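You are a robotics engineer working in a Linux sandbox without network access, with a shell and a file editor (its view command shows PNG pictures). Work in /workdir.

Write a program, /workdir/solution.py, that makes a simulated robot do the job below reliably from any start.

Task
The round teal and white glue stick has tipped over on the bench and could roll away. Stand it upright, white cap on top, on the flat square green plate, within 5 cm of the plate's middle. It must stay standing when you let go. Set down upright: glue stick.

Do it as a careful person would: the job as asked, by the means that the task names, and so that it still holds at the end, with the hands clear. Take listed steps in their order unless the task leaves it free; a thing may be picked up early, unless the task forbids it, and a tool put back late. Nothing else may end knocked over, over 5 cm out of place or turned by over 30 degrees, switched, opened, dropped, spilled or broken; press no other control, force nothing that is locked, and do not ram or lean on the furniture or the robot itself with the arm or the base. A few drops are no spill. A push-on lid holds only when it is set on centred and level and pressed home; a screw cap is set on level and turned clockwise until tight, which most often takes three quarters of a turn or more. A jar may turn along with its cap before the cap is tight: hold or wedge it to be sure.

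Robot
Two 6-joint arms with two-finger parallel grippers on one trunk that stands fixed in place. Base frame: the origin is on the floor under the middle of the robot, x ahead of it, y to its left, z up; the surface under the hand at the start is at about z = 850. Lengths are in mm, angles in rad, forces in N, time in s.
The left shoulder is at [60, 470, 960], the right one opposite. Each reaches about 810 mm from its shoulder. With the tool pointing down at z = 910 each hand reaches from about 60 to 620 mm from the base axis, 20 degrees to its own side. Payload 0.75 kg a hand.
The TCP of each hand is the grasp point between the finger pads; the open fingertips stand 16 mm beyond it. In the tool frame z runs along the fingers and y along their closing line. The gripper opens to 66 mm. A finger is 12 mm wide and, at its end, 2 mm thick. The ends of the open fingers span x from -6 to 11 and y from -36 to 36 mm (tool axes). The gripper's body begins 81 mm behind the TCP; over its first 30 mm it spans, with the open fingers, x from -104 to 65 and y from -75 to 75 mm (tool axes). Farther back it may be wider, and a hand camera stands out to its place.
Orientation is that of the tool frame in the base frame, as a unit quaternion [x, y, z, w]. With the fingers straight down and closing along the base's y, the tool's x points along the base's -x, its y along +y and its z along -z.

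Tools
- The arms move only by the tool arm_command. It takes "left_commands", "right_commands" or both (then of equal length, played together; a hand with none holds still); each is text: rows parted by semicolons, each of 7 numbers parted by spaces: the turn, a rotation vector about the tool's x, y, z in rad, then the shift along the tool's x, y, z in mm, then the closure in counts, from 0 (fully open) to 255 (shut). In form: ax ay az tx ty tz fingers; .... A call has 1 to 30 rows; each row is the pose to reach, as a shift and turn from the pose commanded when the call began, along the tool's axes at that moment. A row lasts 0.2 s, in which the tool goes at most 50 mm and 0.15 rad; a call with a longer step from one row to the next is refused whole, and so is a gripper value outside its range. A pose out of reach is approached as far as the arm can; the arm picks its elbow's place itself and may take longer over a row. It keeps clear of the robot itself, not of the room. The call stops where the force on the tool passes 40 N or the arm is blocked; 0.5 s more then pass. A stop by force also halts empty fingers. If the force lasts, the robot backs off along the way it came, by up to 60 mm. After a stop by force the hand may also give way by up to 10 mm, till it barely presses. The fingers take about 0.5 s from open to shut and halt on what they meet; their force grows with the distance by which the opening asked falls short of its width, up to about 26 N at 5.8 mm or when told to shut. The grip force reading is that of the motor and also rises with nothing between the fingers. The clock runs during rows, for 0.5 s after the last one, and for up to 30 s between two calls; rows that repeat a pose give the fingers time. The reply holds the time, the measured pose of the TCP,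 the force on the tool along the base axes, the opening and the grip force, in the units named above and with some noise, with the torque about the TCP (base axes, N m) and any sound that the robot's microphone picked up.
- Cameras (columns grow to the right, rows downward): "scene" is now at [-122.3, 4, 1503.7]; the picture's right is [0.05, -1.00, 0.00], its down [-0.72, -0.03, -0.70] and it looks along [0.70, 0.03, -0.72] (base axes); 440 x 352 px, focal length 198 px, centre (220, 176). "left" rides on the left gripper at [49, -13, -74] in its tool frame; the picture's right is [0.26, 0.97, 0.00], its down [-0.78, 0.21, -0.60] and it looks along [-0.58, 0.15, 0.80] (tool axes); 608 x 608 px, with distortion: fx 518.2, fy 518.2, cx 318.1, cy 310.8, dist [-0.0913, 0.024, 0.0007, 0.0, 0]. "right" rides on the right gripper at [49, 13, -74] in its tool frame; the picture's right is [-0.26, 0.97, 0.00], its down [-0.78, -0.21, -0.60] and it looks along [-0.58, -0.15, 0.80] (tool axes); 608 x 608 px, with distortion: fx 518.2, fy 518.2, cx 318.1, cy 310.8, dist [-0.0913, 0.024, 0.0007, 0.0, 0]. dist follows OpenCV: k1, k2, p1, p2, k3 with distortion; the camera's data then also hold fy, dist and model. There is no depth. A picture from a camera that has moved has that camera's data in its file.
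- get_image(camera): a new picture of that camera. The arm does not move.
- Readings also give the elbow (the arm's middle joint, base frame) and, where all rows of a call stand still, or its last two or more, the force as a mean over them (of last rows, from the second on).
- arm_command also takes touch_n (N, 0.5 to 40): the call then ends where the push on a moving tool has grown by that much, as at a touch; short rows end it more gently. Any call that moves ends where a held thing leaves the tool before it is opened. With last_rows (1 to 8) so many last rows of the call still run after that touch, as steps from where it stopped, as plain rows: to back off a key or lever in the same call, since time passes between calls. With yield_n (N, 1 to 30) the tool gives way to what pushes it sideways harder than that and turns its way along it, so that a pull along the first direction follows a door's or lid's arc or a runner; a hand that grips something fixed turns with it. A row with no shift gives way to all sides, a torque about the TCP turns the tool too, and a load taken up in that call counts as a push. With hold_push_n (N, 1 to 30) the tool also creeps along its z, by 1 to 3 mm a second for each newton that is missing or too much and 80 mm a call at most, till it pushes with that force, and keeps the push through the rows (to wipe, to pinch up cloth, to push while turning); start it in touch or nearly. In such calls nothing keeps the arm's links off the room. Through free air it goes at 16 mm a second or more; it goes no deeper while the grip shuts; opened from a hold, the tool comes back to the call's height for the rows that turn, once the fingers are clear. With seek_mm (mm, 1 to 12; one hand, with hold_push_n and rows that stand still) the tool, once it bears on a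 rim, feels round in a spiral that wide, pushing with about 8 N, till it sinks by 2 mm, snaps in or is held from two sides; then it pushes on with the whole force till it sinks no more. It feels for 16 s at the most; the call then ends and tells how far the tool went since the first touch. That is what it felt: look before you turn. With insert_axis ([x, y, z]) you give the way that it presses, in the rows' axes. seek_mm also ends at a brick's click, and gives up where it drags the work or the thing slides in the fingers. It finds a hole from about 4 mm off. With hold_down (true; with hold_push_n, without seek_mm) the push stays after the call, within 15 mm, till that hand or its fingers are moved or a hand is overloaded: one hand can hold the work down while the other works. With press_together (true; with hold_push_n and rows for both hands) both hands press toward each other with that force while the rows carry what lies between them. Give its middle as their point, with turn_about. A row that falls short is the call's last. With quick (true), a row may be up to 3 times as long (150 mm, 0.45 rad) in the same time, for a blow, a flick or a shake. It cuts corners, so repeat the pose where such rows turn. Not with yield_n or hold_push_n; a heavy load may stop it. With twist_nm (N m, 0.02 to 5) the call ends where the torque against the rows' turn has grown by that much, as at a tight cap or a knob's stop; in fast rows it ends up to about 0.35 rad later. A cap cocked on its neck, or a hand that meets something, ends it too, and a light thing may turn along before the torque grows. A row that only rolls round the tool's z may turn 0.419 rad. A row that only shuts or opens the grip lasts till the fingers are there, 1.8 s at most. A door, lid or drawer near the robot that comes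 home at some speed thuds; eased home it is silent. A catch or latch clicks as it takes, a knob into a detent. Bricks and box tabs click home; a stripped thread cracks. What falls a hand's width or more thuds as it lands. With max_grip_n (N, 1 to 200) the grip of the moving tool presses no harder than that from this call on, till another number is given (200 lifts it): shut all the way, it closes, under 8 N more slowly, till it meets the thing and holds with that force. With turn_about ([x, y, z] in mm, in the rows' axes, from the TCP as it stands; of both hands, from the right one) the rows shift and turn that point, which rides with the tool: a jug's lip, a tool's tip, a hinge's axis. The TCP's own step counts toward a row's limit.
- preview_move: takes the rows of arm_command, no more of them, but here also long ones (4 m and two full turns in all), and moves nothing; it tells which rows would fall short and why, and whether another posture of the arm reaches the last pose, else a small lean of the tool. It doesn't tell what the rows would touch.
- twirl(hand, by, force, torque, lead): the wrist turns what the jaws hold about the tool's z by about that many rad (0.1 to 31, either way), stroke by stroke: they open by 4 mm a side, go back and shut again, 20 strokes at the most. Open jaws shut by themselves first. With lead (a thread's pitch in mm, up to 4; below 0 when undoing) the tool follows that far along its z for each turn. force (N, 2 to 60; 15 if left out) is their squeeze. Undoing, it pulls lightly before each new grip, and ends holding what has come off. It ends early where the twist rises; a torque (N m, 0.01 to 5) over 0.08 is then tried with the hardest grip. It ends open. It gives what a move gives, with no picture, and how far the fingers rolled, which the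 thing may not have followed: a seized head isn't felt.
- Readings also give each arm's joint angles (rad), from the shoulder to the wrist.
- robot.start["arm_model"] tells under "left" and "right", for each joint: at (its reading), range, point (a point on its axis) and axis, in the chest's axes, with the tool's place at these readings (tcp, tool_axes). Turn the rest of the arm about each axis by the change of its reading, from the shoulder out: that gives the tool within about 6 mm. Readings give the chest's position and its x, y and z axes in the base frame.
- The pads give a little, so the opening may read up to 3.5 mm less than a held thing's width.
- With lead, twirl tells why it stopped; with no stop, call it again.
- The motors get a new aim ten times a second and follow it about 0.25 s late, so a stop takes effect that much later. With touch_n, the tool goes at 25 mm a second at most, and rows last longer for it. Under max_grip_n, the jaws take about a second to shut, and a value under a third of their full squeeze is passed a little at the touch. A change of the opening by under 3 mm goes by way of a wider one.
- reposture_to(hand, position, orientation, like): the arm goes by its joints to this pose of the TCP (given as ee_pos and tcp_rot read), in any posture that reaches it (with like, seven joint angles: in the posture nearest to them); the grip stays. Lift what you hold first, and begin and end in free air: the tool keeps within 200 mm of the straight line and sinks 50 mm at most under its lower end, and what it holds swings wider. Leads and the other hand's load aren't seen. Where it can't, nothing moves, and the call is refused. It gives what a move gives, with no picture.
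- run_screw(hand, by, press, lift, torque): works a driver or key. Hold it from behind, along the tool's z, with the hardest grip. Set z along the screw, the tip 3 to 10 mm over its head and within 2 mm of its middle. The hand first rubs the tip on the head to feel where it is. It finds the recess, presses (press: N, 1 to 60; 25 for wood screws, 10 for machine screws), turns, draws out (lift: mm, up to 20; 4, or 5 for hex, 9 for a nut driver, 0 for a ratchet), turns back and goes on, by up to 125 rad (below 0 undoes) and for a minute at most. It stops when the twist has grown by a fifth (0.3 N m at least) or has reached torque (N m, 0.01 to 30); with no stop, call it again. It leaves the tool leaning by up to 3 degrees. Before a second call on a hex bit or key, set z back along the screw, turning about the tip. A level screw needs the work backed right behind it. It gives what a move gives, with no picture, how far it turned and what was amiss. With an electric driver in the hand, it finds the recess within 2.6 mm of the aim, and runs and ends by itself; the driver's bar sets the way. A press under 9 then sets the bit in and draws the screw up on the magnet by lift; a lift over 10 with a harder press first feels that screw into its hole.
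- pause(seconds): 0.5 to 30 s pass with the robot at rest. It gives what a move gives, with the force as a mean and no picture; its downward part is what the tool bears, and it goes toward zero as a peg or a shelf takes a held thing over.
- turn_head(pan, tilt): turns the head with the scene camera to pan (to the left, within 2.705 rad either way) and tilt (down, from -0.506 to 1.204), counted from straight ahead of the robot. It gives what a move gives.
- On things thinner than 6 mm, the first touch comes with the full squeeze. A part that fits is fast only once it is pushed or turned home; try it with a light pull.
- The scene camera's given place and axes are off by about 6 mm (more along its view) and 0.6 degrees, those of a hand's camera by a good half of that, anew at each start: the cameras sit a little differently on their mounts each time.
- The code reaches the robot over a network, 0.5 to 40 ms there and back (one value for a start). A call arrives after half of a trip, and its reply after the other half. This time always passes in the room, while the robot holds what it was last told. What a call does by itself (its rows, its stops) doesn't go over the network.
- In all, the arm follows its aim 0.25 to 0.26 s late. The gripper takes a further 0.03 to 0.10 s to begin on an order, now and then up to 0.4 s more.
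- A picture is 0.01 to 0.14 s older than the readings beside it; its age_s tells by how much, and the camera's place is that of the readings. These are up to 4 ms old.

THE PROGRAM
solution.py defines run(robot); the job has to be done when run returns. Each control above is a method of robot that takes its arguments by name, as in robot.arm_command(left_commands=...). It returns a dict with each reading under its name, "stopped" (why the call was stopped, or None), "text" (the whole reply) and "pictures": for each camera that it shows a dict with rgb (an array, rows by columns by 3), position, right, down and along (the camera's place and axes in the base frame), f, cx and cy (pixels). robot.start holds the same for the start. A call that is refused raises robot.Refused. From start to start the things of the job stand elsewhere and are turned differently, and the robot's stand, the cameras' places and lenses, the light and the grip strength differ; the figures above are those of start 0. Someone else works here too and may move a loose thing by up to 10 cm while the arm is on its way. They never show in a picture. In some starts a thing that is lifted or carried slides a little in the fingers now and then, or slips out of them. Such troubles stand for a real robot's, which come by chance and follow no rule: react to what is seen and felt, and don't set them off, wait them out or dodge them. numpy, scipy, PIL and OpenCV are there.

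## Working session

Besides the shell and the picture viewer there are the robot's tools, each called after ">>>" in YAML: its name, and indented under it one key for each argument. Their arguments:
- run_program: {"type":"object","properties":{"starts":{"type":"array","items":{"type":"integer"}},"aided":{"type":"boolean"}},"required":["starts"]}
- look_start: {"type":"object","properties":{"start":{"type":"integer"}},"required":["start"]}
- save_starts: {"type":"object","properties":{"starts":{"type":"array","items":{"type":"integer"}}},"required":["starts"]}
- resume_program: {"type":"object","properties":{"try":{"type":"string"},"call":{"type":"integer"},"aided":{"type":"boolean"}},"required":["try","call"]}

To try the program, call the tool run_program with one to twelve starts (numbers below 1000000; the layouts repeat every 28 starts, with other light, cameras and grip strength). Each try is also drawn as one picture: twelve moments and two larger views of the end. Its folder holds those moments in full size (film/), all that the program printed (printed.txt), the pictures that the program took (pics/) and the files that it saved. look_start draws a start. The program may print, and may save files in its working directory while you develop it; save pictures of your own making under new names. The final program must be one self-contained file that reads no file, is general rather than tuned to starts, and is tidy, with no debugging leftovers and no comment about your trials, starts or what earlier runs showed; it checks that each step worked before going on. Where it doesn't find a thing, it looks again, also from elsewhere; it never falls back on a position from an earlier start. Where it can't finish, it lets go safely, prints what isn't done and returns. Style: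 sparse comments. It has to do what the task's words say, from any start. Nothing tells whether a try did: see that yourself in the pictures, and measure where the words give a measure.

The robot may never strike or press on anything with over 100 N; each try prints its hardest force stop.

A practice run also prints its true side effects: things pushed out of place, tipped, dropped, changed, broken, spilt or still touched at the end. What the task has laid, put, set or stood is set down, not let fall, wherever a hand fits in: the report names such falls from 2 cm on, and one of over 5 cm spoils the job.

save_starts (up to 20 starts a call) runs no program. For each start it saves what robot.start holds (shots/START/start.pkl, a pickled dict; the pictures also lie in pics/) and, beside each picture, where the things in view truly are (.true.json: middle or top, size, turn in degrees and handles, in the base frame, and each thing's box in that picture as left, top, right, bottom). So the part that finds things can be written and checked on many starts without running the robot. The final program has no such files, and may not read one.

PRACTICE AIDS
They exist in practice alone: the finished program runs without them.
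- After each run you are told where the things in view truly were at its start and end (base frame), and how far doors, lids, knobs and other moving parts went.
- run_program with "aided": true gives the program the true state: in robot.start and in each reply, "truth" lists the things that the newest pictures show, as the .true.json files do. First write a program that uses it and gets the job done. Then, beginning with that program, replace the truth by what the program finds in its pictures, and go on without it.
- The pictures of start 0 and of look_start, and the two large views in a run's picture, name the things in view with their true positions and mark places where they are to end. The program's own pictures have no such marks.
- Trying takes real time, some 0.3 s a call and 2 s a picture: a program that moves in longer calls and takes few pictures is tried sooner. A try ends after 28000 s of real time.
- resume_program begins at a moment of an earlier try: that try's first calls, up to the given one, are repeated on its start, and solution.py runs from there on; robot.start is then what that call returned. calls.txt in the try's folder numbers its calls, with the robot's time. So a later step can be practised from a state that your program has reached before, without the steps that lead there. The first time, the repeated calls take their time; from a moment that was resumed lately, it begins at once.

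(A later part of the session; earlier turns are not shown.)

View /workdir/pics/scenes.png

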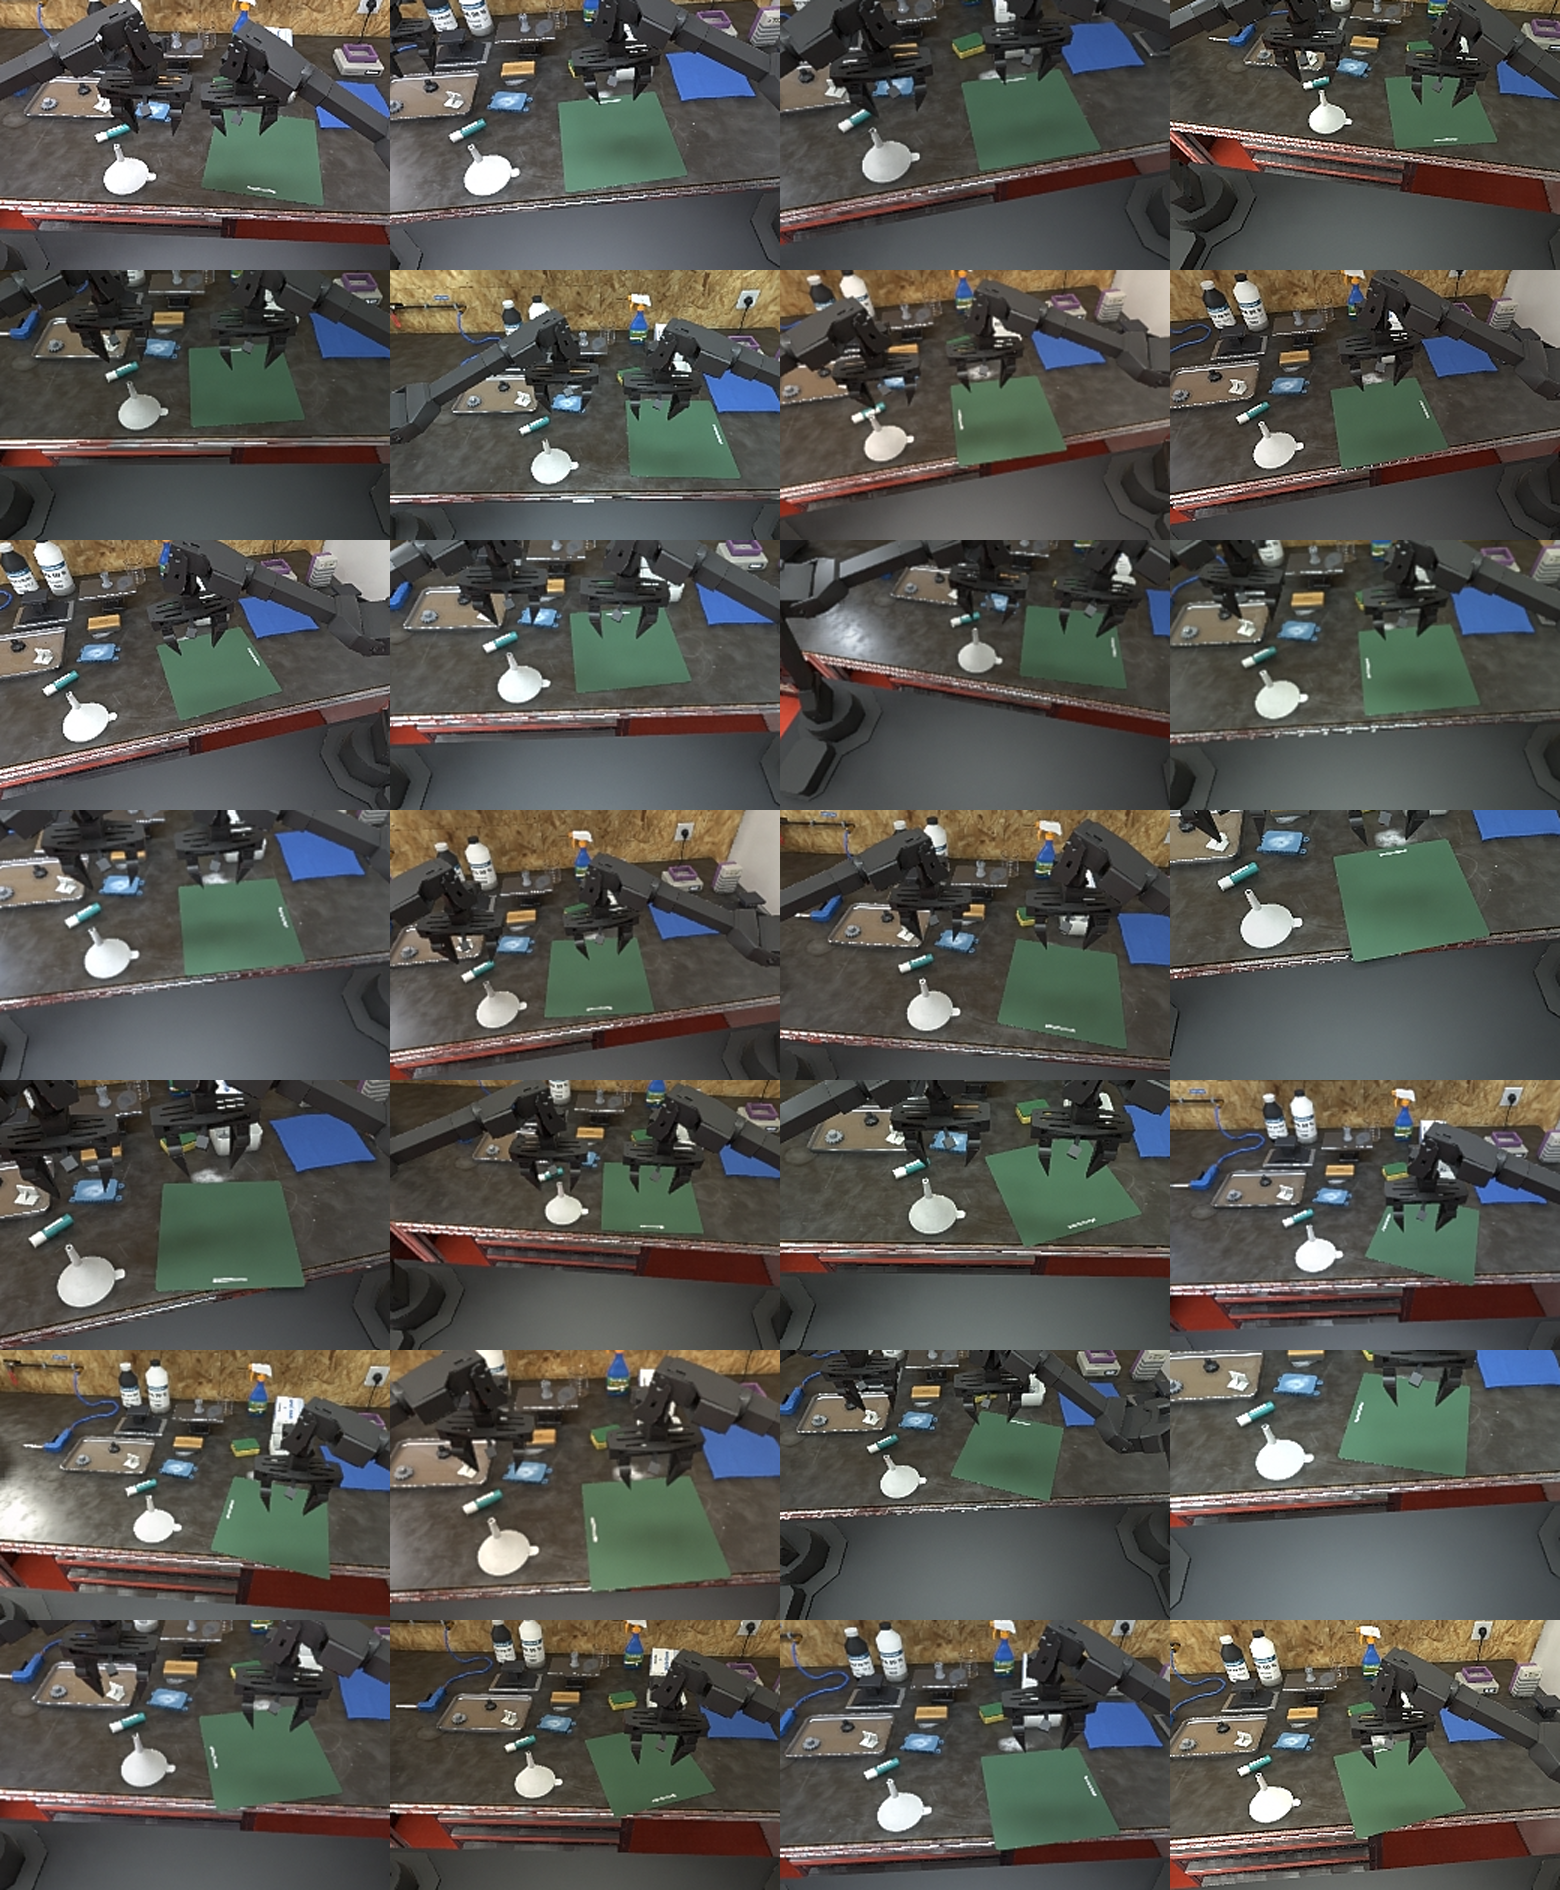

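```bash
cd /workdir; cat > k0.py <<'E'
import pickle,numpy as np,json,cv2
from scipy.spatial.transform import Rotation as Rot
np.set_printoptions(precision=3,suppress=True,linewidth=150)
s=pickle.load(open('shots/0/start.pkl','rb'))
for h in ('left','right'):
    m=s['arm_model'][h]
    R=np.eye(3);t=np.zeros(3)
    for i in range(7):
        a=np.array(m['axis'][i]);p=np.array(m['point'][i])
        print(h,i,R@a,R@p+t)
        Ri=Rot.from_rotvec(-a*m['at'][i]).as_matrix()
        t=t+R@(p-Ri@p);R=R@Ri
    print(R@m['tcp']+t);print(R@np.array(m['tool_axes']).T)
out=[]
for i in range(28):
    t=json.load(open(f'shots/{i}/pics/000_left.true.json'))
    s=pickle.load(open(f'shots/{i}/start.pkl','rb'))
    for o in t['things']:
        if o['name']=='glue stick':
            b=o['box'];cx,cy=(b[0]+b[2])//2,(b[1]+b[3])//2
            im=cv2.getRectSubPix(s['pictures']['left']['rgb'],(150,110),(float(cx),float(cy)))
            out.append(cv2.resize(im,None,fx=2,fy=2,interpolation=cv2.INTER_CUBIC))
while len(out)%5: out.append(out[0]*0)
cv2.imwrite('pics/sticks.png',np.vstack([np.hstack(out[k:k+5]) for k in range(0,len(out),5)])[...,::-1])
E
python3 k0.py
```

```text
left 0 [ 0.  0. -1.] [ 60. 470. -48.]
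left 1 [0. 1. 0.] [ 60. 470.   0.]
left 2 [0. 0. 0.] [ 60. 470.   0.]
left 3 [ 0.  1. -0.] [119.569 470.046 299.962]
left 4 [-0. -0. -1.] [119.529 469.972 500.017]
left 5 [-0.  1. -0.] [119.535 469.986 599.949]
left 6 [-0. -0. -1.] [119.559 469.989 704.656]
[119.43  470.003 799.661]
[[ 1.     0.001 -0.001]
 [-0.001  1.     0.   ]
 [ 0.001 -0.     1.   ]]
right 0 [0. 0. 1.] [  60.  -470.   -48.1]
right 1 [0. 1. 0.] [  60. -470.    0.]
right 2 [0. 0. 0.] [  60. -470.    0.]
right 3 [0. 1. 0.] [ 119.541 -469.949  300.029]
right 4 [-0.  0.  1.] [ 119.55  -469.971  500.007]
right 5 [ 0.  1. -0.] [ 119.555 -469.982  599.996]
right 6 [-0. -0.  1.] [ 119.505 -470.02   704.706]
[ 119.437 -470.012  799.716]
[[ 1.    -0.001 -0.001]
 [ 0.001  1.    -0.   ]
 [ 0.001  0.     1.   ]]Traceback (most recent call last):
  File "/workdir/k0.py", line 20, in <module>
    b=o['box'];cx,cy=(b[0]+b[2])//2,(b[1]+b[3])//2
      ~^^^^^^^
KeyError: 'box'
```

View /workdir/pics/sticks.png

```text
The path /workdir/pics/sticks.png does not exist. Please provide a valid path.
```

```bash
cd /workdir; sed -i "s/if o\['name'\]=='glue stick':/if o['name']=='glue stick' and 'box' in o:/" k0.py; python3 k0.py >/dev/null
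```

```text
(no output)
```

View /workdir/pics/sticks.png

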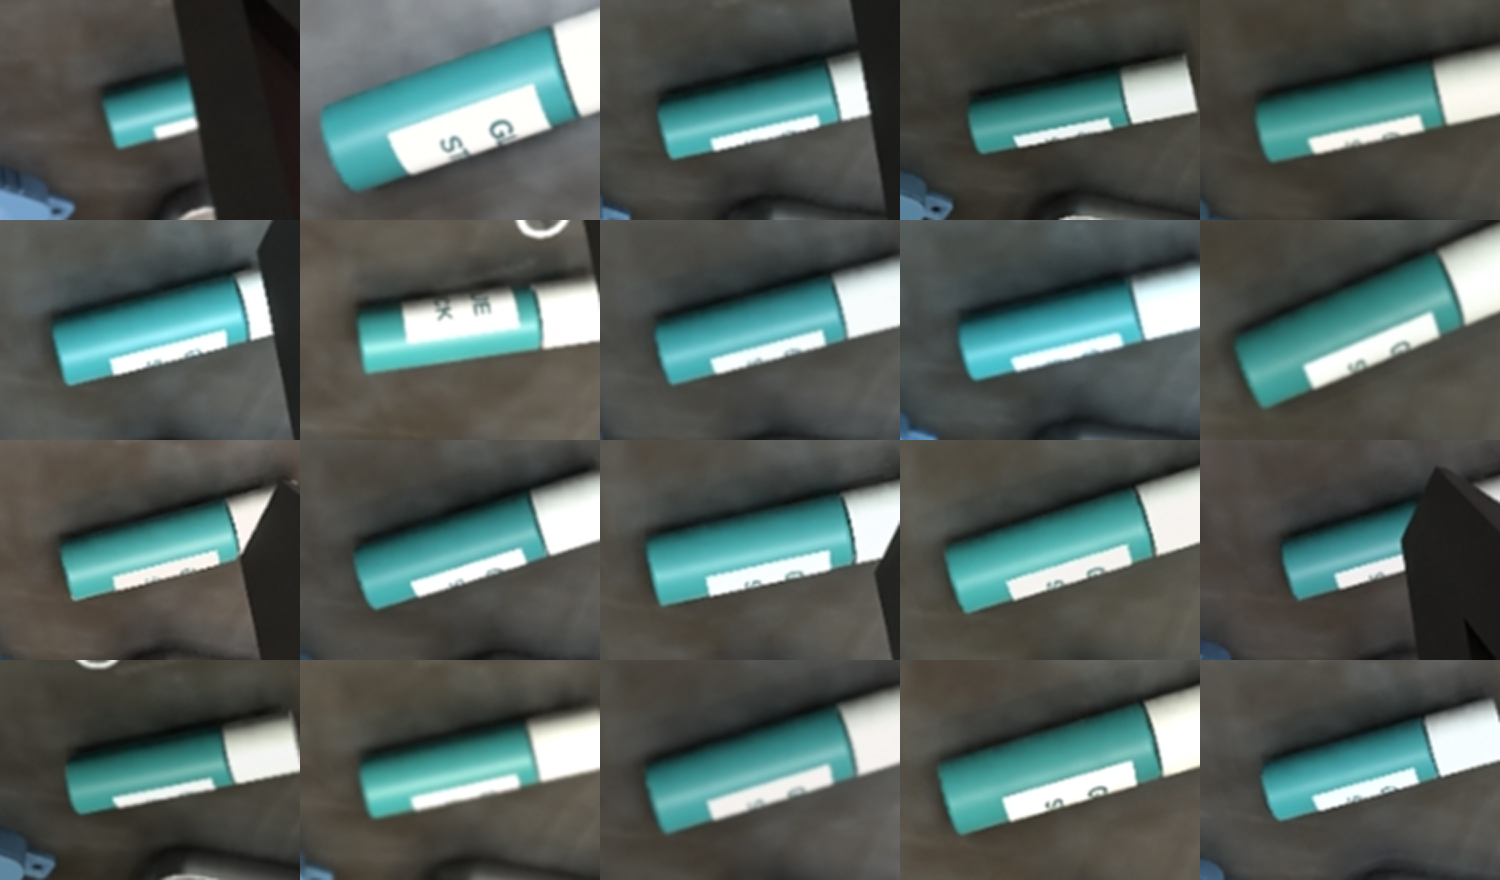

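```bash
mkdir -p /workdir/dev; cd /workdir; cat > dev/lib0.py <<'E'
import numpy as np, cv2, pickle, time
from scipy.spatial.transform import Rotation as Rot
np.set_printoptions(precision=2,suppress=True,linewidth=160)
UP=np.array([0,0,1.])
def unit(v): v=np.asarray(v,float); return v/np.linalg.norm(v)
def rot(v): return Rot.from_rotvec(v).as_matrix()
def rotvec(R): return Rot.from_matrix(R).as_rotvec()
def rz(a): c,s=np.cos(a),np.sin(a); return np.array([[c,-s,0],[s,c,0],[0,0,1]])
def ry(a): c,s=np.cos(a),np.sin(a); return np.array([[c,0,s],[0,1,0],[-s,0,c]])
def wrap(a): return (a+np.pi)%(2*np.pi)-np.pi
class Kin:
    def __init__(s,start,hand):
        m=start['arm_model'][hand]
        keep=[0,1,3,4,5,6]
        s.limits=np.array(m['range'])[keep]
        pts=np.array(m['point'])
        s.shoulder=pts[1]+np.array(start['chest position'])
        s.sign=np.sign(m['axis'][0][2])
        s.upper=np.linalg.norm(pts[3]-pts[1]); s.fore=np.linalg.norm(pts[5]-pts[3]); s.hand=np.linalg.norm(m['tcp']-pts[5])
        d=pts[3]-pts[1]; out=np.cross(m['axis'][1],UP)
        s.crook=np.arctan2(d@out,d[2])-m['at'][1]
    def fk(s,q):
        A=rz(s.sign*q[0]); elbow=s.shoulder+A@ry(q[1]+s.crook)@UP*s.upper
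        B=A@ry(q[1]+q[2]); wrist=elbow+B[:,2]*s.fore
        R=B@rz(s.sign*q[3])@ry(q[4])@rz(s.sign*q[5])
        return wrist+R[:,2]*s.hand,R
    def ik(s,p,R):
        w=p-R[:,2]*s.hand-s.shoulder; d=np.linalg.norm(w)
        c=(d*d-s.upper**2-s.fore**2)/(2*s.upper*s.fore)
        if abs(c)>1: return []
        bend=np.arccos(c); az=np.arctan2(w[1],w[0])
        lean=np.arctan2(np.hypot(w[0],w[1]),w[2])-np.arctan2(s.fore*np.sin(bend),s.upper+s.fore*c)
        q1=lean-s.crook; q2=bend+s.crook
        W=(rz(az)@ry(q1+q2)).T@R
        b=np.arccos(np.clip(W[2,2],-1,1)); a=np.arctan2(W[1,2],W[0,2]); g=np.arctan2(W[2,1],-W[2,0])
        return [np.array([s.sign*az,q1,q2,s.sign*wrap(a+k),sb*b,s.sign*wrap(g+k)]) for k,sb in((0,1),(np.pi,-1))]
    def margin(s,q): return np.min(np.minimum(q-s.limits[:,0],s.limits[:,1]-q))
class Arm:
    def __init__(s,robot,hand):
        s.robot=robot;s.hand=hand;s.kin=Kin(robot.start,hand);s.read(robot.start);s.cp,s.cR=s.p.copy(),s.R.copy();s.closure=0
    def read(s,r):
        s.last=r;s.p=np.array(r[s.hand+'_ee_pos']);s.R=Rot.from_quat(r[s.hand+'_tcp_rot']).as_matrix()
        s.q=np.array(r[s.hand+'_joint angles'])[[0,1,3,4,5,6]];s.width=r[s.hand+'_gripper_width'];s.force=np.array(r[s.hand+'_contact_force'])
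    def play(s,poses,closures=None,**kw):
        for k in range(0,len(poses),30):
            part=poses[k:k+30]
            rows=[]
            for j,(p,R) in enumerate(part):
                if closures is not None: s.closure=closures[k+j]
                rows.append(' '.join('%.4f'%v for v in [*rotvec(s.cR.T@R),*(s.cR.T@(p-s.cp))])+' %d'%s.closure)
            r=s.robot.arm_command(**{s.hand+'_commands':'; '.join(rows)},**kw)
            s.read(r);s.cp,s.cR=part[-1]
            if r['stopped']:
                print('STOP',r['stopped']);s.cp,s.cR=s.p.copy(),s.R.copy();break
        print('t',r['time'],s.hand,'p',s.p,'err',s.p-s.cp,'rerr',np.degrees(rotvec(s.R@s.cR.T)),'q',s.q,'F',s.force,'w',s.width,r[s.hand+'_grip_force'],list(r['pictures']))
        return r
    def line(s,p,R,step=30,turn=0.12,**kw):
        v=rotvec(s.cR.T@R);n=max(1,int(np.ceil(max(np.linalg.norm(p-s.cp)/step,np.linalg.norm(v)/turn))))
        return s.play([(s.cp+(p-s.cp)*t,s.cR@rot(v*t)) for t in np.arange(1,n+1)/n],**kw)
    def swing(s,p,R,**kw):
        sols=[q for q in s.kin.ik(p,R) if s.kin.margin(q)>0.03]
        q1=min(sols,key=lambda q:np.abs(q-s.q).sum()+5*(q[4]*s.q[4]<0))
        q0=min(s.kin.ik(s.cp,s.cR),key=lambda q:np.abs(q-s.q).sum())
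        print('swing to',q1)
        n=2
        while True:
            ts=np.arange(n+1)/n;ts=0.5*ts+0.5*(3*ts**2-2*ts**3)
            P=[s.kin.fk(q0+(q1-q0)*t) for t in ts]
            if all(np.linalg.norm(a[0]-b[0])<40 and np.linalg.norm(rotvec(a[1].T@b[1]))<0.14 for a,b in zip(P,P[1:])):break
            n+=1
        print('min z',min(a[0][2] for a in P))
        return s.play(P[1:],**kw)
    def grip(s,c,n=1,**kw):
        return s.play([(s.cp,s.cR)]*n,[c]*n,**kw)
def tool_for(u,n,tilt):
    z=-n*np.cos(tilt)-u*np.sin(tilt);x=-u*np.cos(tilt)+n*np.sin(tilt)
    return np.column_stack([x,np.cross(z,x),z])
def thing(r,name):
    for o in r.get('truth') or []:
        if o['name']==name: return o
E
cat > dev/try1.py <<'E'
def run(robot):
    L=Arm(robot,'left');Rr=Arm(robot,'right')
    print(robot.start['truth'] if not isinstance(robot.start['truth'],list) else len(robot.start['truth']))
    st=robot.start
    c=np.array(thing(st,'glue stick')['centre']);u=unit(np.array(thing(st,'glue stick cap')['centre'])-c)
    pl=np.array(thing(st,'smooth build plate')['centre'])
    Rr.swing(np.array([330,-480,1100.]),Rr.cR)
    r=robot.get_image(camera='scene');print(r['text'])
    tilt=np.radians(25)
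    R=tool_for(u,UP,tilt)
    L.swing(c+u*10+UP*170,R)
    r=robot.get_image(camera='left');print(r['truth'])
    L.line(c+u*5+UP*70,R)
    r=robot.get_image(camera='left');print(thing(r,'glue stick'))
    L.line(c+u*5+UP*35,R,step=10)
    r=robot.get_image(camera='left');print(thing(r,'glue stick'))
    L.line(c+u*5+UP*10-(L.p-L.cp),R,step=5,touch_n=8)
    r=robot.get_image(camera='left');print(thing(r,'glue stick'))
    L.grip(255)
    r=robot.get_image(camera='left');print(thing(r,'glue stick'))
    L.line(L.cp+UP*100,R,step=15)
    r=robot.get_image(camera='left');print(thing(r,'glue stick'))
    out=unit((pl-L.kin.shoulder)*[1,1,0]);out=rz(0.3)@out
    R2=tool_for(UP,-out,tilt)
    L.swing(pl+UP*110,R2)
    r=robot.get_image(camera='left');print(thing(r,'glue stick'),thing(r,'glue stick cap'))
    r=robot.get_image(camera='scene')
    L.line(pl+UP*75-(L.p-L.cp),R2,step=10)
    r=robot.get_image(camera='left');print(thing(r,'glue stick'),thing(r,'glue stick cap'))
    for k in range(12):
        r=L.line(L.cp-UP*3,R2,step=3)
        print(thing(robot.get_image(camera='scene'),'glue stick'))
    r=robot.get_image(camera='left')
    L.play([(L.cp,L.cR)]*6,[150,140,120,80,40,0])
    r=robot.get_image(camera='left');print(thing(r,'glue stick'),thing(r,'glue stick cap'))
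    L.line(L.cp-R2[:,2]*80,R2,step=10)
    r=robot.get_image(camera='left');print(thing(r,'glue stick'),thing(r,'glue stick cap'))
    r=robot.get_image(camera='scene')
E
cat dev/lib0.py dev/try1.py > solution.py; python3 -c "
import pickle,solution as S,numpy as np
st=pickle.load(open('shots/0/start.pkl','rb'))
class R: start=st
for h in('left','right'):
    a=S.Arm(R,h);print(a.q,a.kin.fk(a.q)[0],a.p,a.kin.ik(a.p,a.R),a.kin.crook)
"
```

```text
[1.04 0.15 1.17 0.   1.83 1.04] [ 259.72  131.58 1122.03] [ 259.6  131.1 1122.4] [array([1.04, 0.15, 1.16, 0.  , 1.83, 1.04]), array([ 1.04,  0.15,  1.16, -3.14, -1.83, -2.1 ])] 0.19602772775948085
[1.08 0.54 0.68 0.   1.94 1.08] [ 286.5   -43.02 1090.8 ] [ 286.7  -43.5 1091.5] [array([1.08, 0.53, 0.68, 0.  , 1.94, 1.08]), array([ 1.08,  0.53,  0.68, -3.14, -1.94, -2.06])] 0.19593706917656806
```

>>> run_program:
  starts: [0]
  aided: true

```text
start 0: the program ran to its end; ended at 40 s after 50 calls; force stops 0; side effects: glue/cap was pushed out of place; glue/cap came off; glue was dropped, not set down; picture: runs/003_start0/film.png
truly, at the start (base frame, mm): glue stick middle [474.0, 320.0, 863.0], turned 33.0 degrees; smooth build plate middle [435.0, -125.0, 851.0], turned -97.0 degrees; funnel middle [327.0, 238.0, 912.0], turned -89.0 degrees; glue stick cap middle [454.0, 351.0, 863.0], turned 33.0 degrees; cured resin cover middle [580.0, 220.0, 858.0], turned -101.0 degrees
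truly, at the end (base frame, mm): glue stick middle [526.0, 316.0, 863.0], turned 17.0 degrees; smooth build plate middle [435.0, -125.0, 851.0], turned -97.0 degrees; funnel middle [327.0, 238.0, 912.0], turned -89.0 degrees; scrap tub middle [700.0, -180.0, 880.0], turned -90.0 degrees; sponge middle [720.0, -20.0, 866.0]; cured resin cover middle [580.0, 220.0, 858.0], turned -101.0 degrees; microfibre cloth middle [652.0, -432.0, 853.0], its own corners [[532.0, -309.0, 853.0], [527.0, -543.0, 854.0], [764.0, -550.0, 853.0], [769.0, -316.0, 853.0]], 100% lying open; worn build platform middle [620.0, -680.0, 895.0], turned -90.0 degrees; top drawer unit drawer middle [437.0, 280.0, 650.0], slid to 0.0 (shut 0.0, open 375.0); glue stick cap middle [456.0, 354.0, 863.0], turned 168.0 degrees; sanding block middle [720.0, 200.0, 865.0], turned -90.0 degrees
truly, parts that move: top drawer unit drawer slides from 0 (shut) to 375 (open) mm: 0 at the start, 0 to 0 on the way, 0 at the end; second drawer unit drawer slides from 0 (shut) to 375 (open) mm: 0 at the start, 0 to 0 on the way, 0 at the end
'glue stick', 'centre': [526.0, 316.0, 863.0], 'size': [25.0, 25.0, 93.0], 'yaw': 17.0, 'tilt': 90, 'foot_top_z': [845.0, 880.0]}
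t 32.1 left p [ 436.7 -123.6  900.8] err [ 1.7  1.4 -4.2] rerr [ 0.83 -0.25  0.25] q [ 1.11  0.84  1.18 -1.49  0.37  1.66] F [-4.8 10.3  5.6] w 0.0 20.8 []
{'name': 'glue stick', 'centre': [526.0, 316.0, 863.0], 'size': [25.0, 25.0, 93.0], 'yaw': 17.0, 'tilt': 90, 'foot_top_z': [845.0, 880.0]}
t 32.8 left p [ 436.9 -124.1  901.2] err [ 1.9  0.9 -0.8] rerr [ 0.5  -0.4   0.23] q [ 1.11  0.84  1.18 -1.51  0.37  1.67] F [-2.4  3.2  4.2] w 0.0 20.0 []
{'name': 'glue stick', 'centre': [526.0, 316.0, 863.0], 'size': [25.0, 25.0, 93.0], 'yaw': 17.0, 'tilt': 90, 'foot_top_z': [845.0, 880.0]}
t 33.5 left p [ 436.9 -124.1  897.4] err [ 1.9  0.9 -1.6] rerr [ 0.59 -0.43  0.29] q [ 1.11  0.85  1.18 -1.52  0.37  1.69] F [-4.2  3.6  4.9] w 0.0 20.4 []
{'name': 'glue stick', 'centre': [526.0, 316.0, 863.0], 'size': [25.0, 25.0, 93.0], 'yaw': 17.0, 'tilt': 90, 'foot_top_z': [845.0, 880.0]}
t 34.3 left p [ 437.1 -124.4  896. ] err [2.1 0.6 0. ] rerr [ 0.3  -0.49  0.25] q [ 1.11  0.85  1.18 -1.54  0.37  1.71] F [-1.2  2.   5. ] w 0.0 20.7 []
{'name': 'glue stick', 'centre': [526.0, 316.0, 863.0], 'size': [25.0, 25.0, 93.0], 'yaw': 17.0, 'tilt': 90, 'foot_top_z': [845.0, 880.0]}
t 35.0 left p [ 436.9 -124.6  891.2] err [ 1.9  0.4 -1.8] rerr [ 0.63 -0.34  0.27] q [ 1.11  0.86  1.18 -1.55  0.37  1.72] F [-3.1  5.   5.8] w 0.0 20.3 []
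{'name': 'glue stick', 'centre': [526.0, 316.0, 863.0], 'size': [25.0, 25.0, 93.0], 'yaw': 17.0, 'tilt': 90, 'foot_top_z': [845.0, 880.0]}
t 35.7 left p [ 437.  -124.7  889.6] err [ 2.   0.3 -0.4] rerr [ 0.33 -0.4   0.23] q [ 1.11  0.86  1.18 -1.57  0.37  1.74] F [-1.3  0.3  4.7] w 0.0 19.7 []
{'name': 'glue stick', 'centre': [526.0, 316.0, 863.0], 'size': [25.0, 25.0, 93.0], 'yaw': 17.0, 'tilt': 90, 'foot_top_z': [845.0, 880.0]}
t 37.7 left p [ 437.  -124.3  888.7] err [ 2.   0.7 -1.3] rerr [ 0.3  -0.32  0.35] q [ 1.11  0.86  1.18 -1.57  0.37  1.74] F [-1.3  2.3  3.1] w 66.1 0.0 []
{'name': 'glue stick', 'centre': [526.0, 316.0, 863.0], 'size': [25.0, 25.0, 93.0], 'yaw': 17.0, 'tilt': 90, 'foot_top_z': [845.0, 880.0]} None
t 39.8 left p [381.8 -76.1 901.1] err [  1.85   1.71 -22.71] rerr [2.12 0.7  0.13] q [ 1.17  0.64  1.56 -1.8   0.43  2.02] F [  8.3 -15.6  -6.7] w 66.1 0.0 []
{'name': 'glue stick', 'centre': [526.0, 316.0, 863.0], 'size': [25.0, 25.0, 93.0], 'yaw': 17.0, 'tilt': 90, 'foot_top_z': [845.0, 880.0]} None
```

```bash
cd /workdir; ls runs/003_start0 runs/003_start0/*/ | head -40; grep -v "^\[{" runs/003_start0/printed.txt | cut -c1-230 | head -50
```

```text
runs/003_start0:
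calls.txt
film
film.png
pics
printed.txt
solution.py

runs/003_start0/film/:
00_0s.png
01_10s.png
02_16s.png
03_23s.png
04_28s.png
05_30s.png
06_31s.png
07_32s.png
08_34s.png
09_35s.png
10_36s.png
11_40s.png

runs/003_start0/pics/:
000_left.json
000_left.png
000_right.json
000_right.png
000_scene.json
000_scene.png
002_scene.json
002_scene.png
004_left.json
004_left.png
007_left.json
007_left.png
009_left.json
009_left.png
011_left.json
011_left.png
013_left.json
5
swing to [-0.03 -0.28  1.74 -0.01  1.7  -0.03]
min z 1091.5
t 3.7 right p [ 332.1 -480.7 1095. ] err [ 2.1 -0.7 -5. ] rerr [ 1.26  0.69 -0.12] q [-0.04 -0.27  1.74  0.01  1.69 -0.04] F [13.   0.2  9.3] w 65.7 0.1 []
taken
swing to [0.19 0.04 1.67 0.34 1.14 2.24]
min z 1032.9999999999998
t 8.3 left p [ 468.9  328.4 1024.9] err [ 0.32 -0.   -8.1 ] rerr [-0.19  1.25 -0.57] q [0.19 0.06 1.67 0.35 1.14 2.22] F [15.2 -3.6  3.2] w 65.8 0.0 []
t 9.6 left p [471.4 327.1 938.9] err [0.11 2.9  5.9 ] rerr [-0.67 -0.43 -0.06] q [0.19 0.14 1.88 0.43 0.85 2.09] F [3.  0.9 5.1] w 65.8 0.1 []
{'name': 'glue stick', 'centre': [474.0, 320.0, 863.0], 'size': [25.0, 25.0, 93.0], 'yaw': 33.0, 'tilt': 90, 'foot_top_z': [848.0, 877.0]}
t 11.0 left p [472.3 324.5 904.3] err [1.01 0.3  6.3 ] rerr [-0.67 -0.43 -0.06] q [0.2  0.2  1.93 0.48 0.75 2.03] F [3.3 0.9 6.3] w 65.8 0.2 []
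{'name': 'glue stick', 'centre': [474.0, 320.0, 863.0], 'size': [25.0, 25.0, 93.0], 'yaw': 33.0, 'tilt': 90, 'foot_top_z': [848.0, 877.0]}
t 12.9 left p [471.8 323.3 871.5] err [ 1.52 -0.6   4.8 ] rerr [-0.69 -0.45 -0.11] q [0.2  0.26 1.97 0.54 0.66 1.95] F [ 3.7 -0.6  4.1] w 65.8 0.1 []
{'name': 'glue stick', 'centre': [474.0, 320.0, 863.0], 'size': [25.0, 25.0, 93.0], 'yaw': 33.0, 'tilt': 90, 'foot_top_z': [848.0, 877.0]}
t 14.0 left p [471.7 322.6 870.8] err [ 1.42 -1.3   4.1 ] rerr [-0.62 -0.33 -0.07] q [0.2  0.26 1.97 0.53 0.66 1.96] F [ 2.3 -0.4  5.1] w 23.5 25.8 []
{'name': 'glue stick', 'centre': [477.0, 321.0, 863.0], 'size': [25.0, 25.0, 93.0], 'yaw': 32.0, 'tilt': 90, 'foot_top_z': [847.0, 878.0]}
t 16.0 left p [467.5 322.5 953.4] err [ -2.78  -1.4  -13.3 ] rerr [-0.43  1.66 -0.31] q [0.2  0.13 1.83 0.41 0.93 2.14] F [-0.6 -1.6 -8.7] w 0.0 20.2 []
{'name': 'glue stick', 'centre': [526.0, 316.0, 863.0], 'size': [25.0, 25.0, 93.0], 'yaw': 17.0, 'tilt': 90, 'foot_top_z': [845.0, 880.0]}
swing to [ 1.11  0.75  1.14 -1.19  0.39  1.34]
min z 948.7855085651997
STOP stopped in row 1 (left hand): the held thing left the tool; the commanded pose is now the measured one
t 16.7 left p [468.1 322.9 956. ] err [0. 0. 0.] rerr [0. 0. 0.] q [0.2  0.13 1.83 0.41 0.94 2.14] F [ 3.9 -1.1  2.5] w 0.0 20.8 []
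{'name': 'glue stick', 'centre': [526.0, 316.0, 863.0], 'size': [25.0, 25.0, 93.0], 'yaw': 17.0, 'tilt': 90, 'foot_top_z': [845.0, 880.0]} {'name': 'glue stick cap', 'centre': [456.0, 354.0, 863.0], 'size': [26.0, 26.0, 28.0], 'ya
t 26.9 left p [ 436.4 -120.2  921.6] err [ 1.4  4.8 -4.4] rerr [ 0.97 -0.24  0.49] q [ 1.11  0.8   1.19 -1.4   0.38  1.55] F [-8.2 16.3  4.2] w 0.0 20.5 []
{'name': 'glue stick', 'centre': [526.0, 316.0, 863.0], 'size': [25.0, 25.0, 93.0], 'yaw': 17.0, 'tilt': 90, 'foot_top_z': [845.0, 880.0]} None
t 27.7 left p [ 436.6 -121.5  917.4] err [ 1.6  3.5 -5.6] rerr [ 1.06 -0.17  0.37] q [ 1.11  0.81  1.18 -1.4   0.38  1.56] F [-7.9 14.7  7.2] w 0.0 20.7 []
{'name': 'glue stick', 'centre': [526.0, 316.0, 863.0], 'size': [25.0, 25.0, 93.0], 'yaw': 17.0, 'tilt': 90, 'foot_top_z': [845.0, 880.0]}
t 28.4 left p [ 436.5 -122.1  917.1] err [ 1.5  2.9 -2.9] rerr [ 0.71 -0.21  0.43] q [ 1.11  0.81  1.18 -1.42  0.38  1.58] F [-3.9  9.9  5.1] w 0.0 20.5 []
{'name': 'glue stick', 'centre': [526.0, 316.0, 863.0], 'size': [25.0, 25.0, 93.0], 'yaw': 17.0, 'tilt': 90, 'foot_top_z': [845.0, 880.0]}
t 29.1 left p [ 436.5 -122.4  913.3] err [ 1.5  2.6 -3.7] rerr [ 0.92 -0.28  0.3 ] q [ 1.11  0.82  1.18 -1.43  0.38  1.59] F [-7.3 12.7  6. ] w 0.0 20.5 []
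{'name': 'glue stick', 'centre': [526.0, 316.0, 863.0], 'size': [25.0, 25.0, 93.0], 'yaw': 17.0, 'tilt': 90, 'foot_top_z': [845.0, 880.0]}
t 29.9 left p [ 436.8 -123.1  912.5] err [ 1.8  1.9 -1.5] rerr [ 0.57 -0.32  0.36] q [ 1.11  0.82  1.18 -1.45  0.37  1.61] F [-2.4  4.9  5.6] w 0.0 19.9 []
{'name': 'glue stick', 'centre': [526.0, 316.0, 863.0], 'size': [25.0, 25.0, 93.0], 'yaw': 17.0, 'tilt': 90, 'foot_top_z': [845.0, 880.0]}
t 30.6 left p [ 436.8 -123.   908.5] err [ 1.8  2.  -2.5] rerr [ 0.72 -0.38  0.33] q [ 1.11  0.83  1.18 -1.46  0.37  1.62] F [-3.5  8.1  4.9] w 0.0 20.5 []
{'name': 'glue stick', 'centre': [526.0, 316.0, 863.0], 'size': [25.0, 25.0, 93.0], 'yaw': 17.0, 'tilt': 90, 'foot_top_z': [845.0, 880.0]}
t 31.3 left p [ 436.7 -123.5  905. ] err [ 1.7  1.5 -3. ] rerr [ 0.65 -0.28  0.3 ] q [ 1.11  0.83  1.18 -1.48  0.37  1.65] F [-3.4  6.8  5.1] w 0.0 20.2 []
{'name': 'glue stick', 'centre': [526.0, 316.0, 863.0], 'size': [25.0, 25.0, 93.0], 'yaw': 17.0, 'tilt': 90, 'foot_top_z': [845.0, 880.0]}
t 32.1 left p [ 436.7 -123.6  900.8] err [ 1.7  1.4 -4.2] rerr [ 0.83 -0.25  0.25] q [ 1.11  0.84  1.18 -1.49  0.37  1.66] F [-4.8 10.3  5.6] w 0.0 20.8 []
{'name': 'glue stick', 'centre': [526.0, 316.0, 863.0], 'size': [25.0, 25.0, 93.0], 'yaw': 17.0, 'tilt': 90, 'foot_top_z': [845.0, 880.0]}
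t 32.8 left p [ 436.9 -124.1  901.2] err [ 1.9  0.9 -0.8] rerr [ 0.5  -0.4   0.23] q [ 1.11  0.84  1.18 -1.51  0.37  1.67] F [-2.4  3.2  4.2] w 0.0 20.0 []
{'name': 'glue stick', 'centre': [526.0, 316.0, 863.0], 'size': [25.0, 25.0, 93.0], 'yaw': 17.0, 'tilt': 90, 'foot_top_z': [845.0, 880.0]}
t 33.5 left p [ 436.9 -124.1  897.4] err [ 1.9  0.9 -1.6] rerr [ 0.59 -0.43  0.29] q [ 1.11  0.85  1.18 -1.52  0.37  1.69] F [-4.2  3.6  4.9] w 0.0 20.4 []
{'name': 'glue stick', 'centre': [526.0, 316.0, 863.0], 'size': [25.0, 25.0, 93.0], 'yaw': 17.0, 'tilt': 90, 'foot_top_z': [845.0, 880.0]}
t 34.3 left p [ 437.1 -124.4  896. ] err [2.1 0.6 0. ] rerr [ 0.3  -0.49  0.25] q [ 1.11  0.85  1.18 -1.54  0.37  1.71] F [-1.2  2.   5. ] w 0.0 20.7 []
{'name': 'glue stick', 'centre': [526.0, 316.0, 863.0], 'size': [25.0, 25.0, 93.0], 'yaw': 17.0, 'tilt': 90, 'foot_top_z': [845.0, 880.0]}
t 35.0 left p [ 436.9 -124.6  891.2] err [ 1.9  0.4 -1.8] rerr [ 0.63 -0.34  0.27] q [ 1.11  0.86  1.18 -1.55  0.37  1.72] F [-3.1  5.   5.8] w 0.0 20.3 []
{'name': 'glue stick', 'centre': [526.0, 316.0, 863.0], 'size': [25.0, 25.0, 93.0], 'yaw': 17.0, 'tilt': 90, 'foot_top_z': [845.0, 880.0]}
t 35.7 left p [ 437.  -124.7  889.6] err [ 2.   0.3 -0.4] rerr [ 0.33 -0.4   0.23] q [ 1.11  0.86  1.18 -1.57  0.37  1.74] F [-1.3  0.3  4.7] w 0.0 19.7 []
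{'name': 'glue stick', 'centre': [526.0, 316.0, 863.0], 'size': [25.0, 25.0, 93.0], 'yaw': 17.0, 'tilt': 90, 'foot_top_z': [845.0, 880.0]}
t 37.7 left p [ 437.  -124.3  888.7] err [ 2.   0.7 -1.3] rerr [ 0.3  -0.32  0.35] q [ 1.11  0.86  1.18 -1.57  0.37  1.74] F [-1.3  2.3  3.1] w 66.1 0.0 []
```

View /workdir/runs/003_start0/film.png

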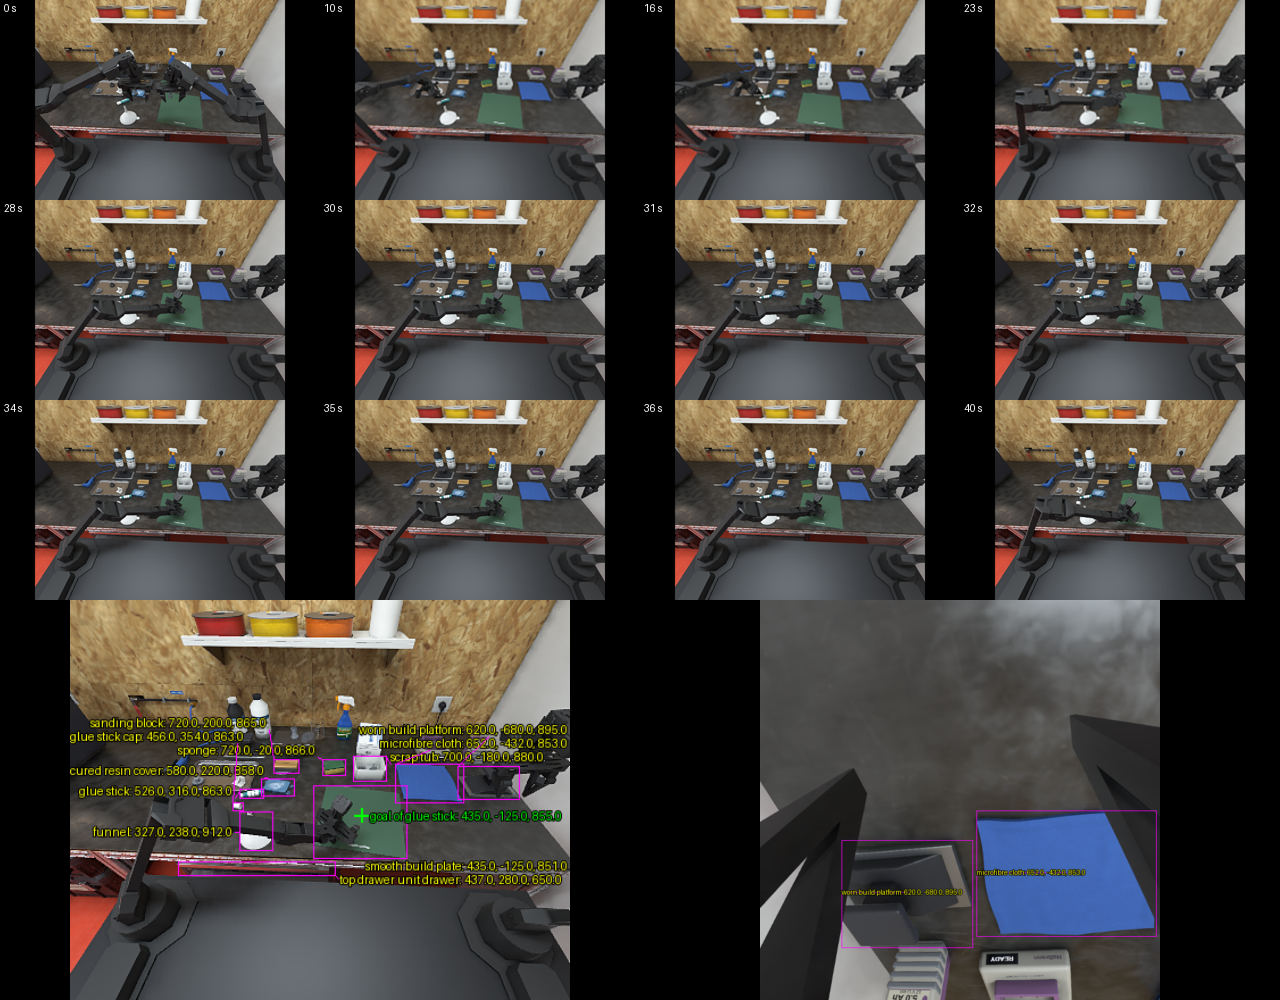

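```bash
cd /workdir; cat > dev/mont.py <<'E'
import sys,cv2,numpy as np
out,cols,size=sys.argv[1],int(sys.argv[2]),int(sys.argv[3])
ims=[]
for f in sys.argv[4:]:
    im=cv2.imread(f);k=size/max(im.shape[:2]);im=cv2.resize(im,None,fx=k,fy=k,interpolation=cv2.INTER_AREA if k<1 else cv2.INTER_CUBIC)
    c=np.zeros((size,size,3),np.uint8);c[:im.shape[0],:im.shape[1]]=im[:size,:size]
    cv2.putText(c,'/'.join(f.split('/')[1:]).replace('pics/','').replace('.png','').replace('start','s'),(3,14),0,0.45,(0,255,255),1);ims.append(c)
while len(ims)%cols: ims.append(ims[0]*0)
cv2.imwrite(out,np.vstack([np.hstack(ims[k:k+cols]) for k in range(0,len(ims),cols)]))
E
python3 dev/mont.py pics/m.png 3 500 runs/003_start0/pics/{004,007,009,011,013,015}_left.png; ls runs/003_start0/pics/*.png | xargs -n1 basename | tr '\n' ' '; head -20 runs/003_start0/calls.txt | cut -c1-150
```

```text
000_left.png 000_right.png 000_scene.png 002_scene.png 004_left.png 007_left.png 009_left.png 011_left.png 013_left.png 016_left.png 018_left.png 019_scene.png 023_left.png 025_scene.png 027_scene.png 029_scene.png 031_scene.png 033_scene.png 035_scene.png 037_scene.png 039_scene.png 041_scene.png 043_scene.png 045_scene.png 047_scene.png 048_left.png 050_left.png 052_left.png 053_scene.png 1 3.7 s arm_command
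2 3.8 s get_image
3 8.3 s arm_command
4 8.3 s get_image
5 9.6 s arm_command
6 9.6 s get_image
7 11.0 s arm_command
8 11.0 s get_image
9 12.9 s arm_command
10 12.9 s get_image
11 14.0 s arm_command
12 14.0 s get_image
13 16.0 s arm_command
14 16.0 s get_image
15 16.7 s arm_command
16 16.7 s get_image
17 16.7 s get_image
18 23.2 s arm_command
19 26.9 s arm_command
20 27.0 s get_image[ WARN:0@0.059] global loadsave.cpp:275 findDecoder imread_('runs/003_start0/pics/015_left.png'): can't open/read file: check file path/integrity
Traceback (most recent call last):
  File "/workdir/dev/mont.py", line 5, in <module>
    im=cv2.imread(f);k=size/max(im.shape[:2]);im=cv2.resize(im,None,fx=k,fy=k,interpolation=cv2.INTER_AREA if k<1 else cv2.INTER_CUBIC)
                                ^^^^^^^^
AttributeError: 'NoneType' object has no attribute 'shape'
```

View /workdir/pics/m.png

```text
The path /workdir/pics/m.png does not exist. Please provide a valid path.
```

```bash
cd /workdir; python3 dev/mont.py pics/m.png 3 500 runs/003_start0/pics/{004,007,009,011,013,016}_left.png
```

```text
(no output)
```

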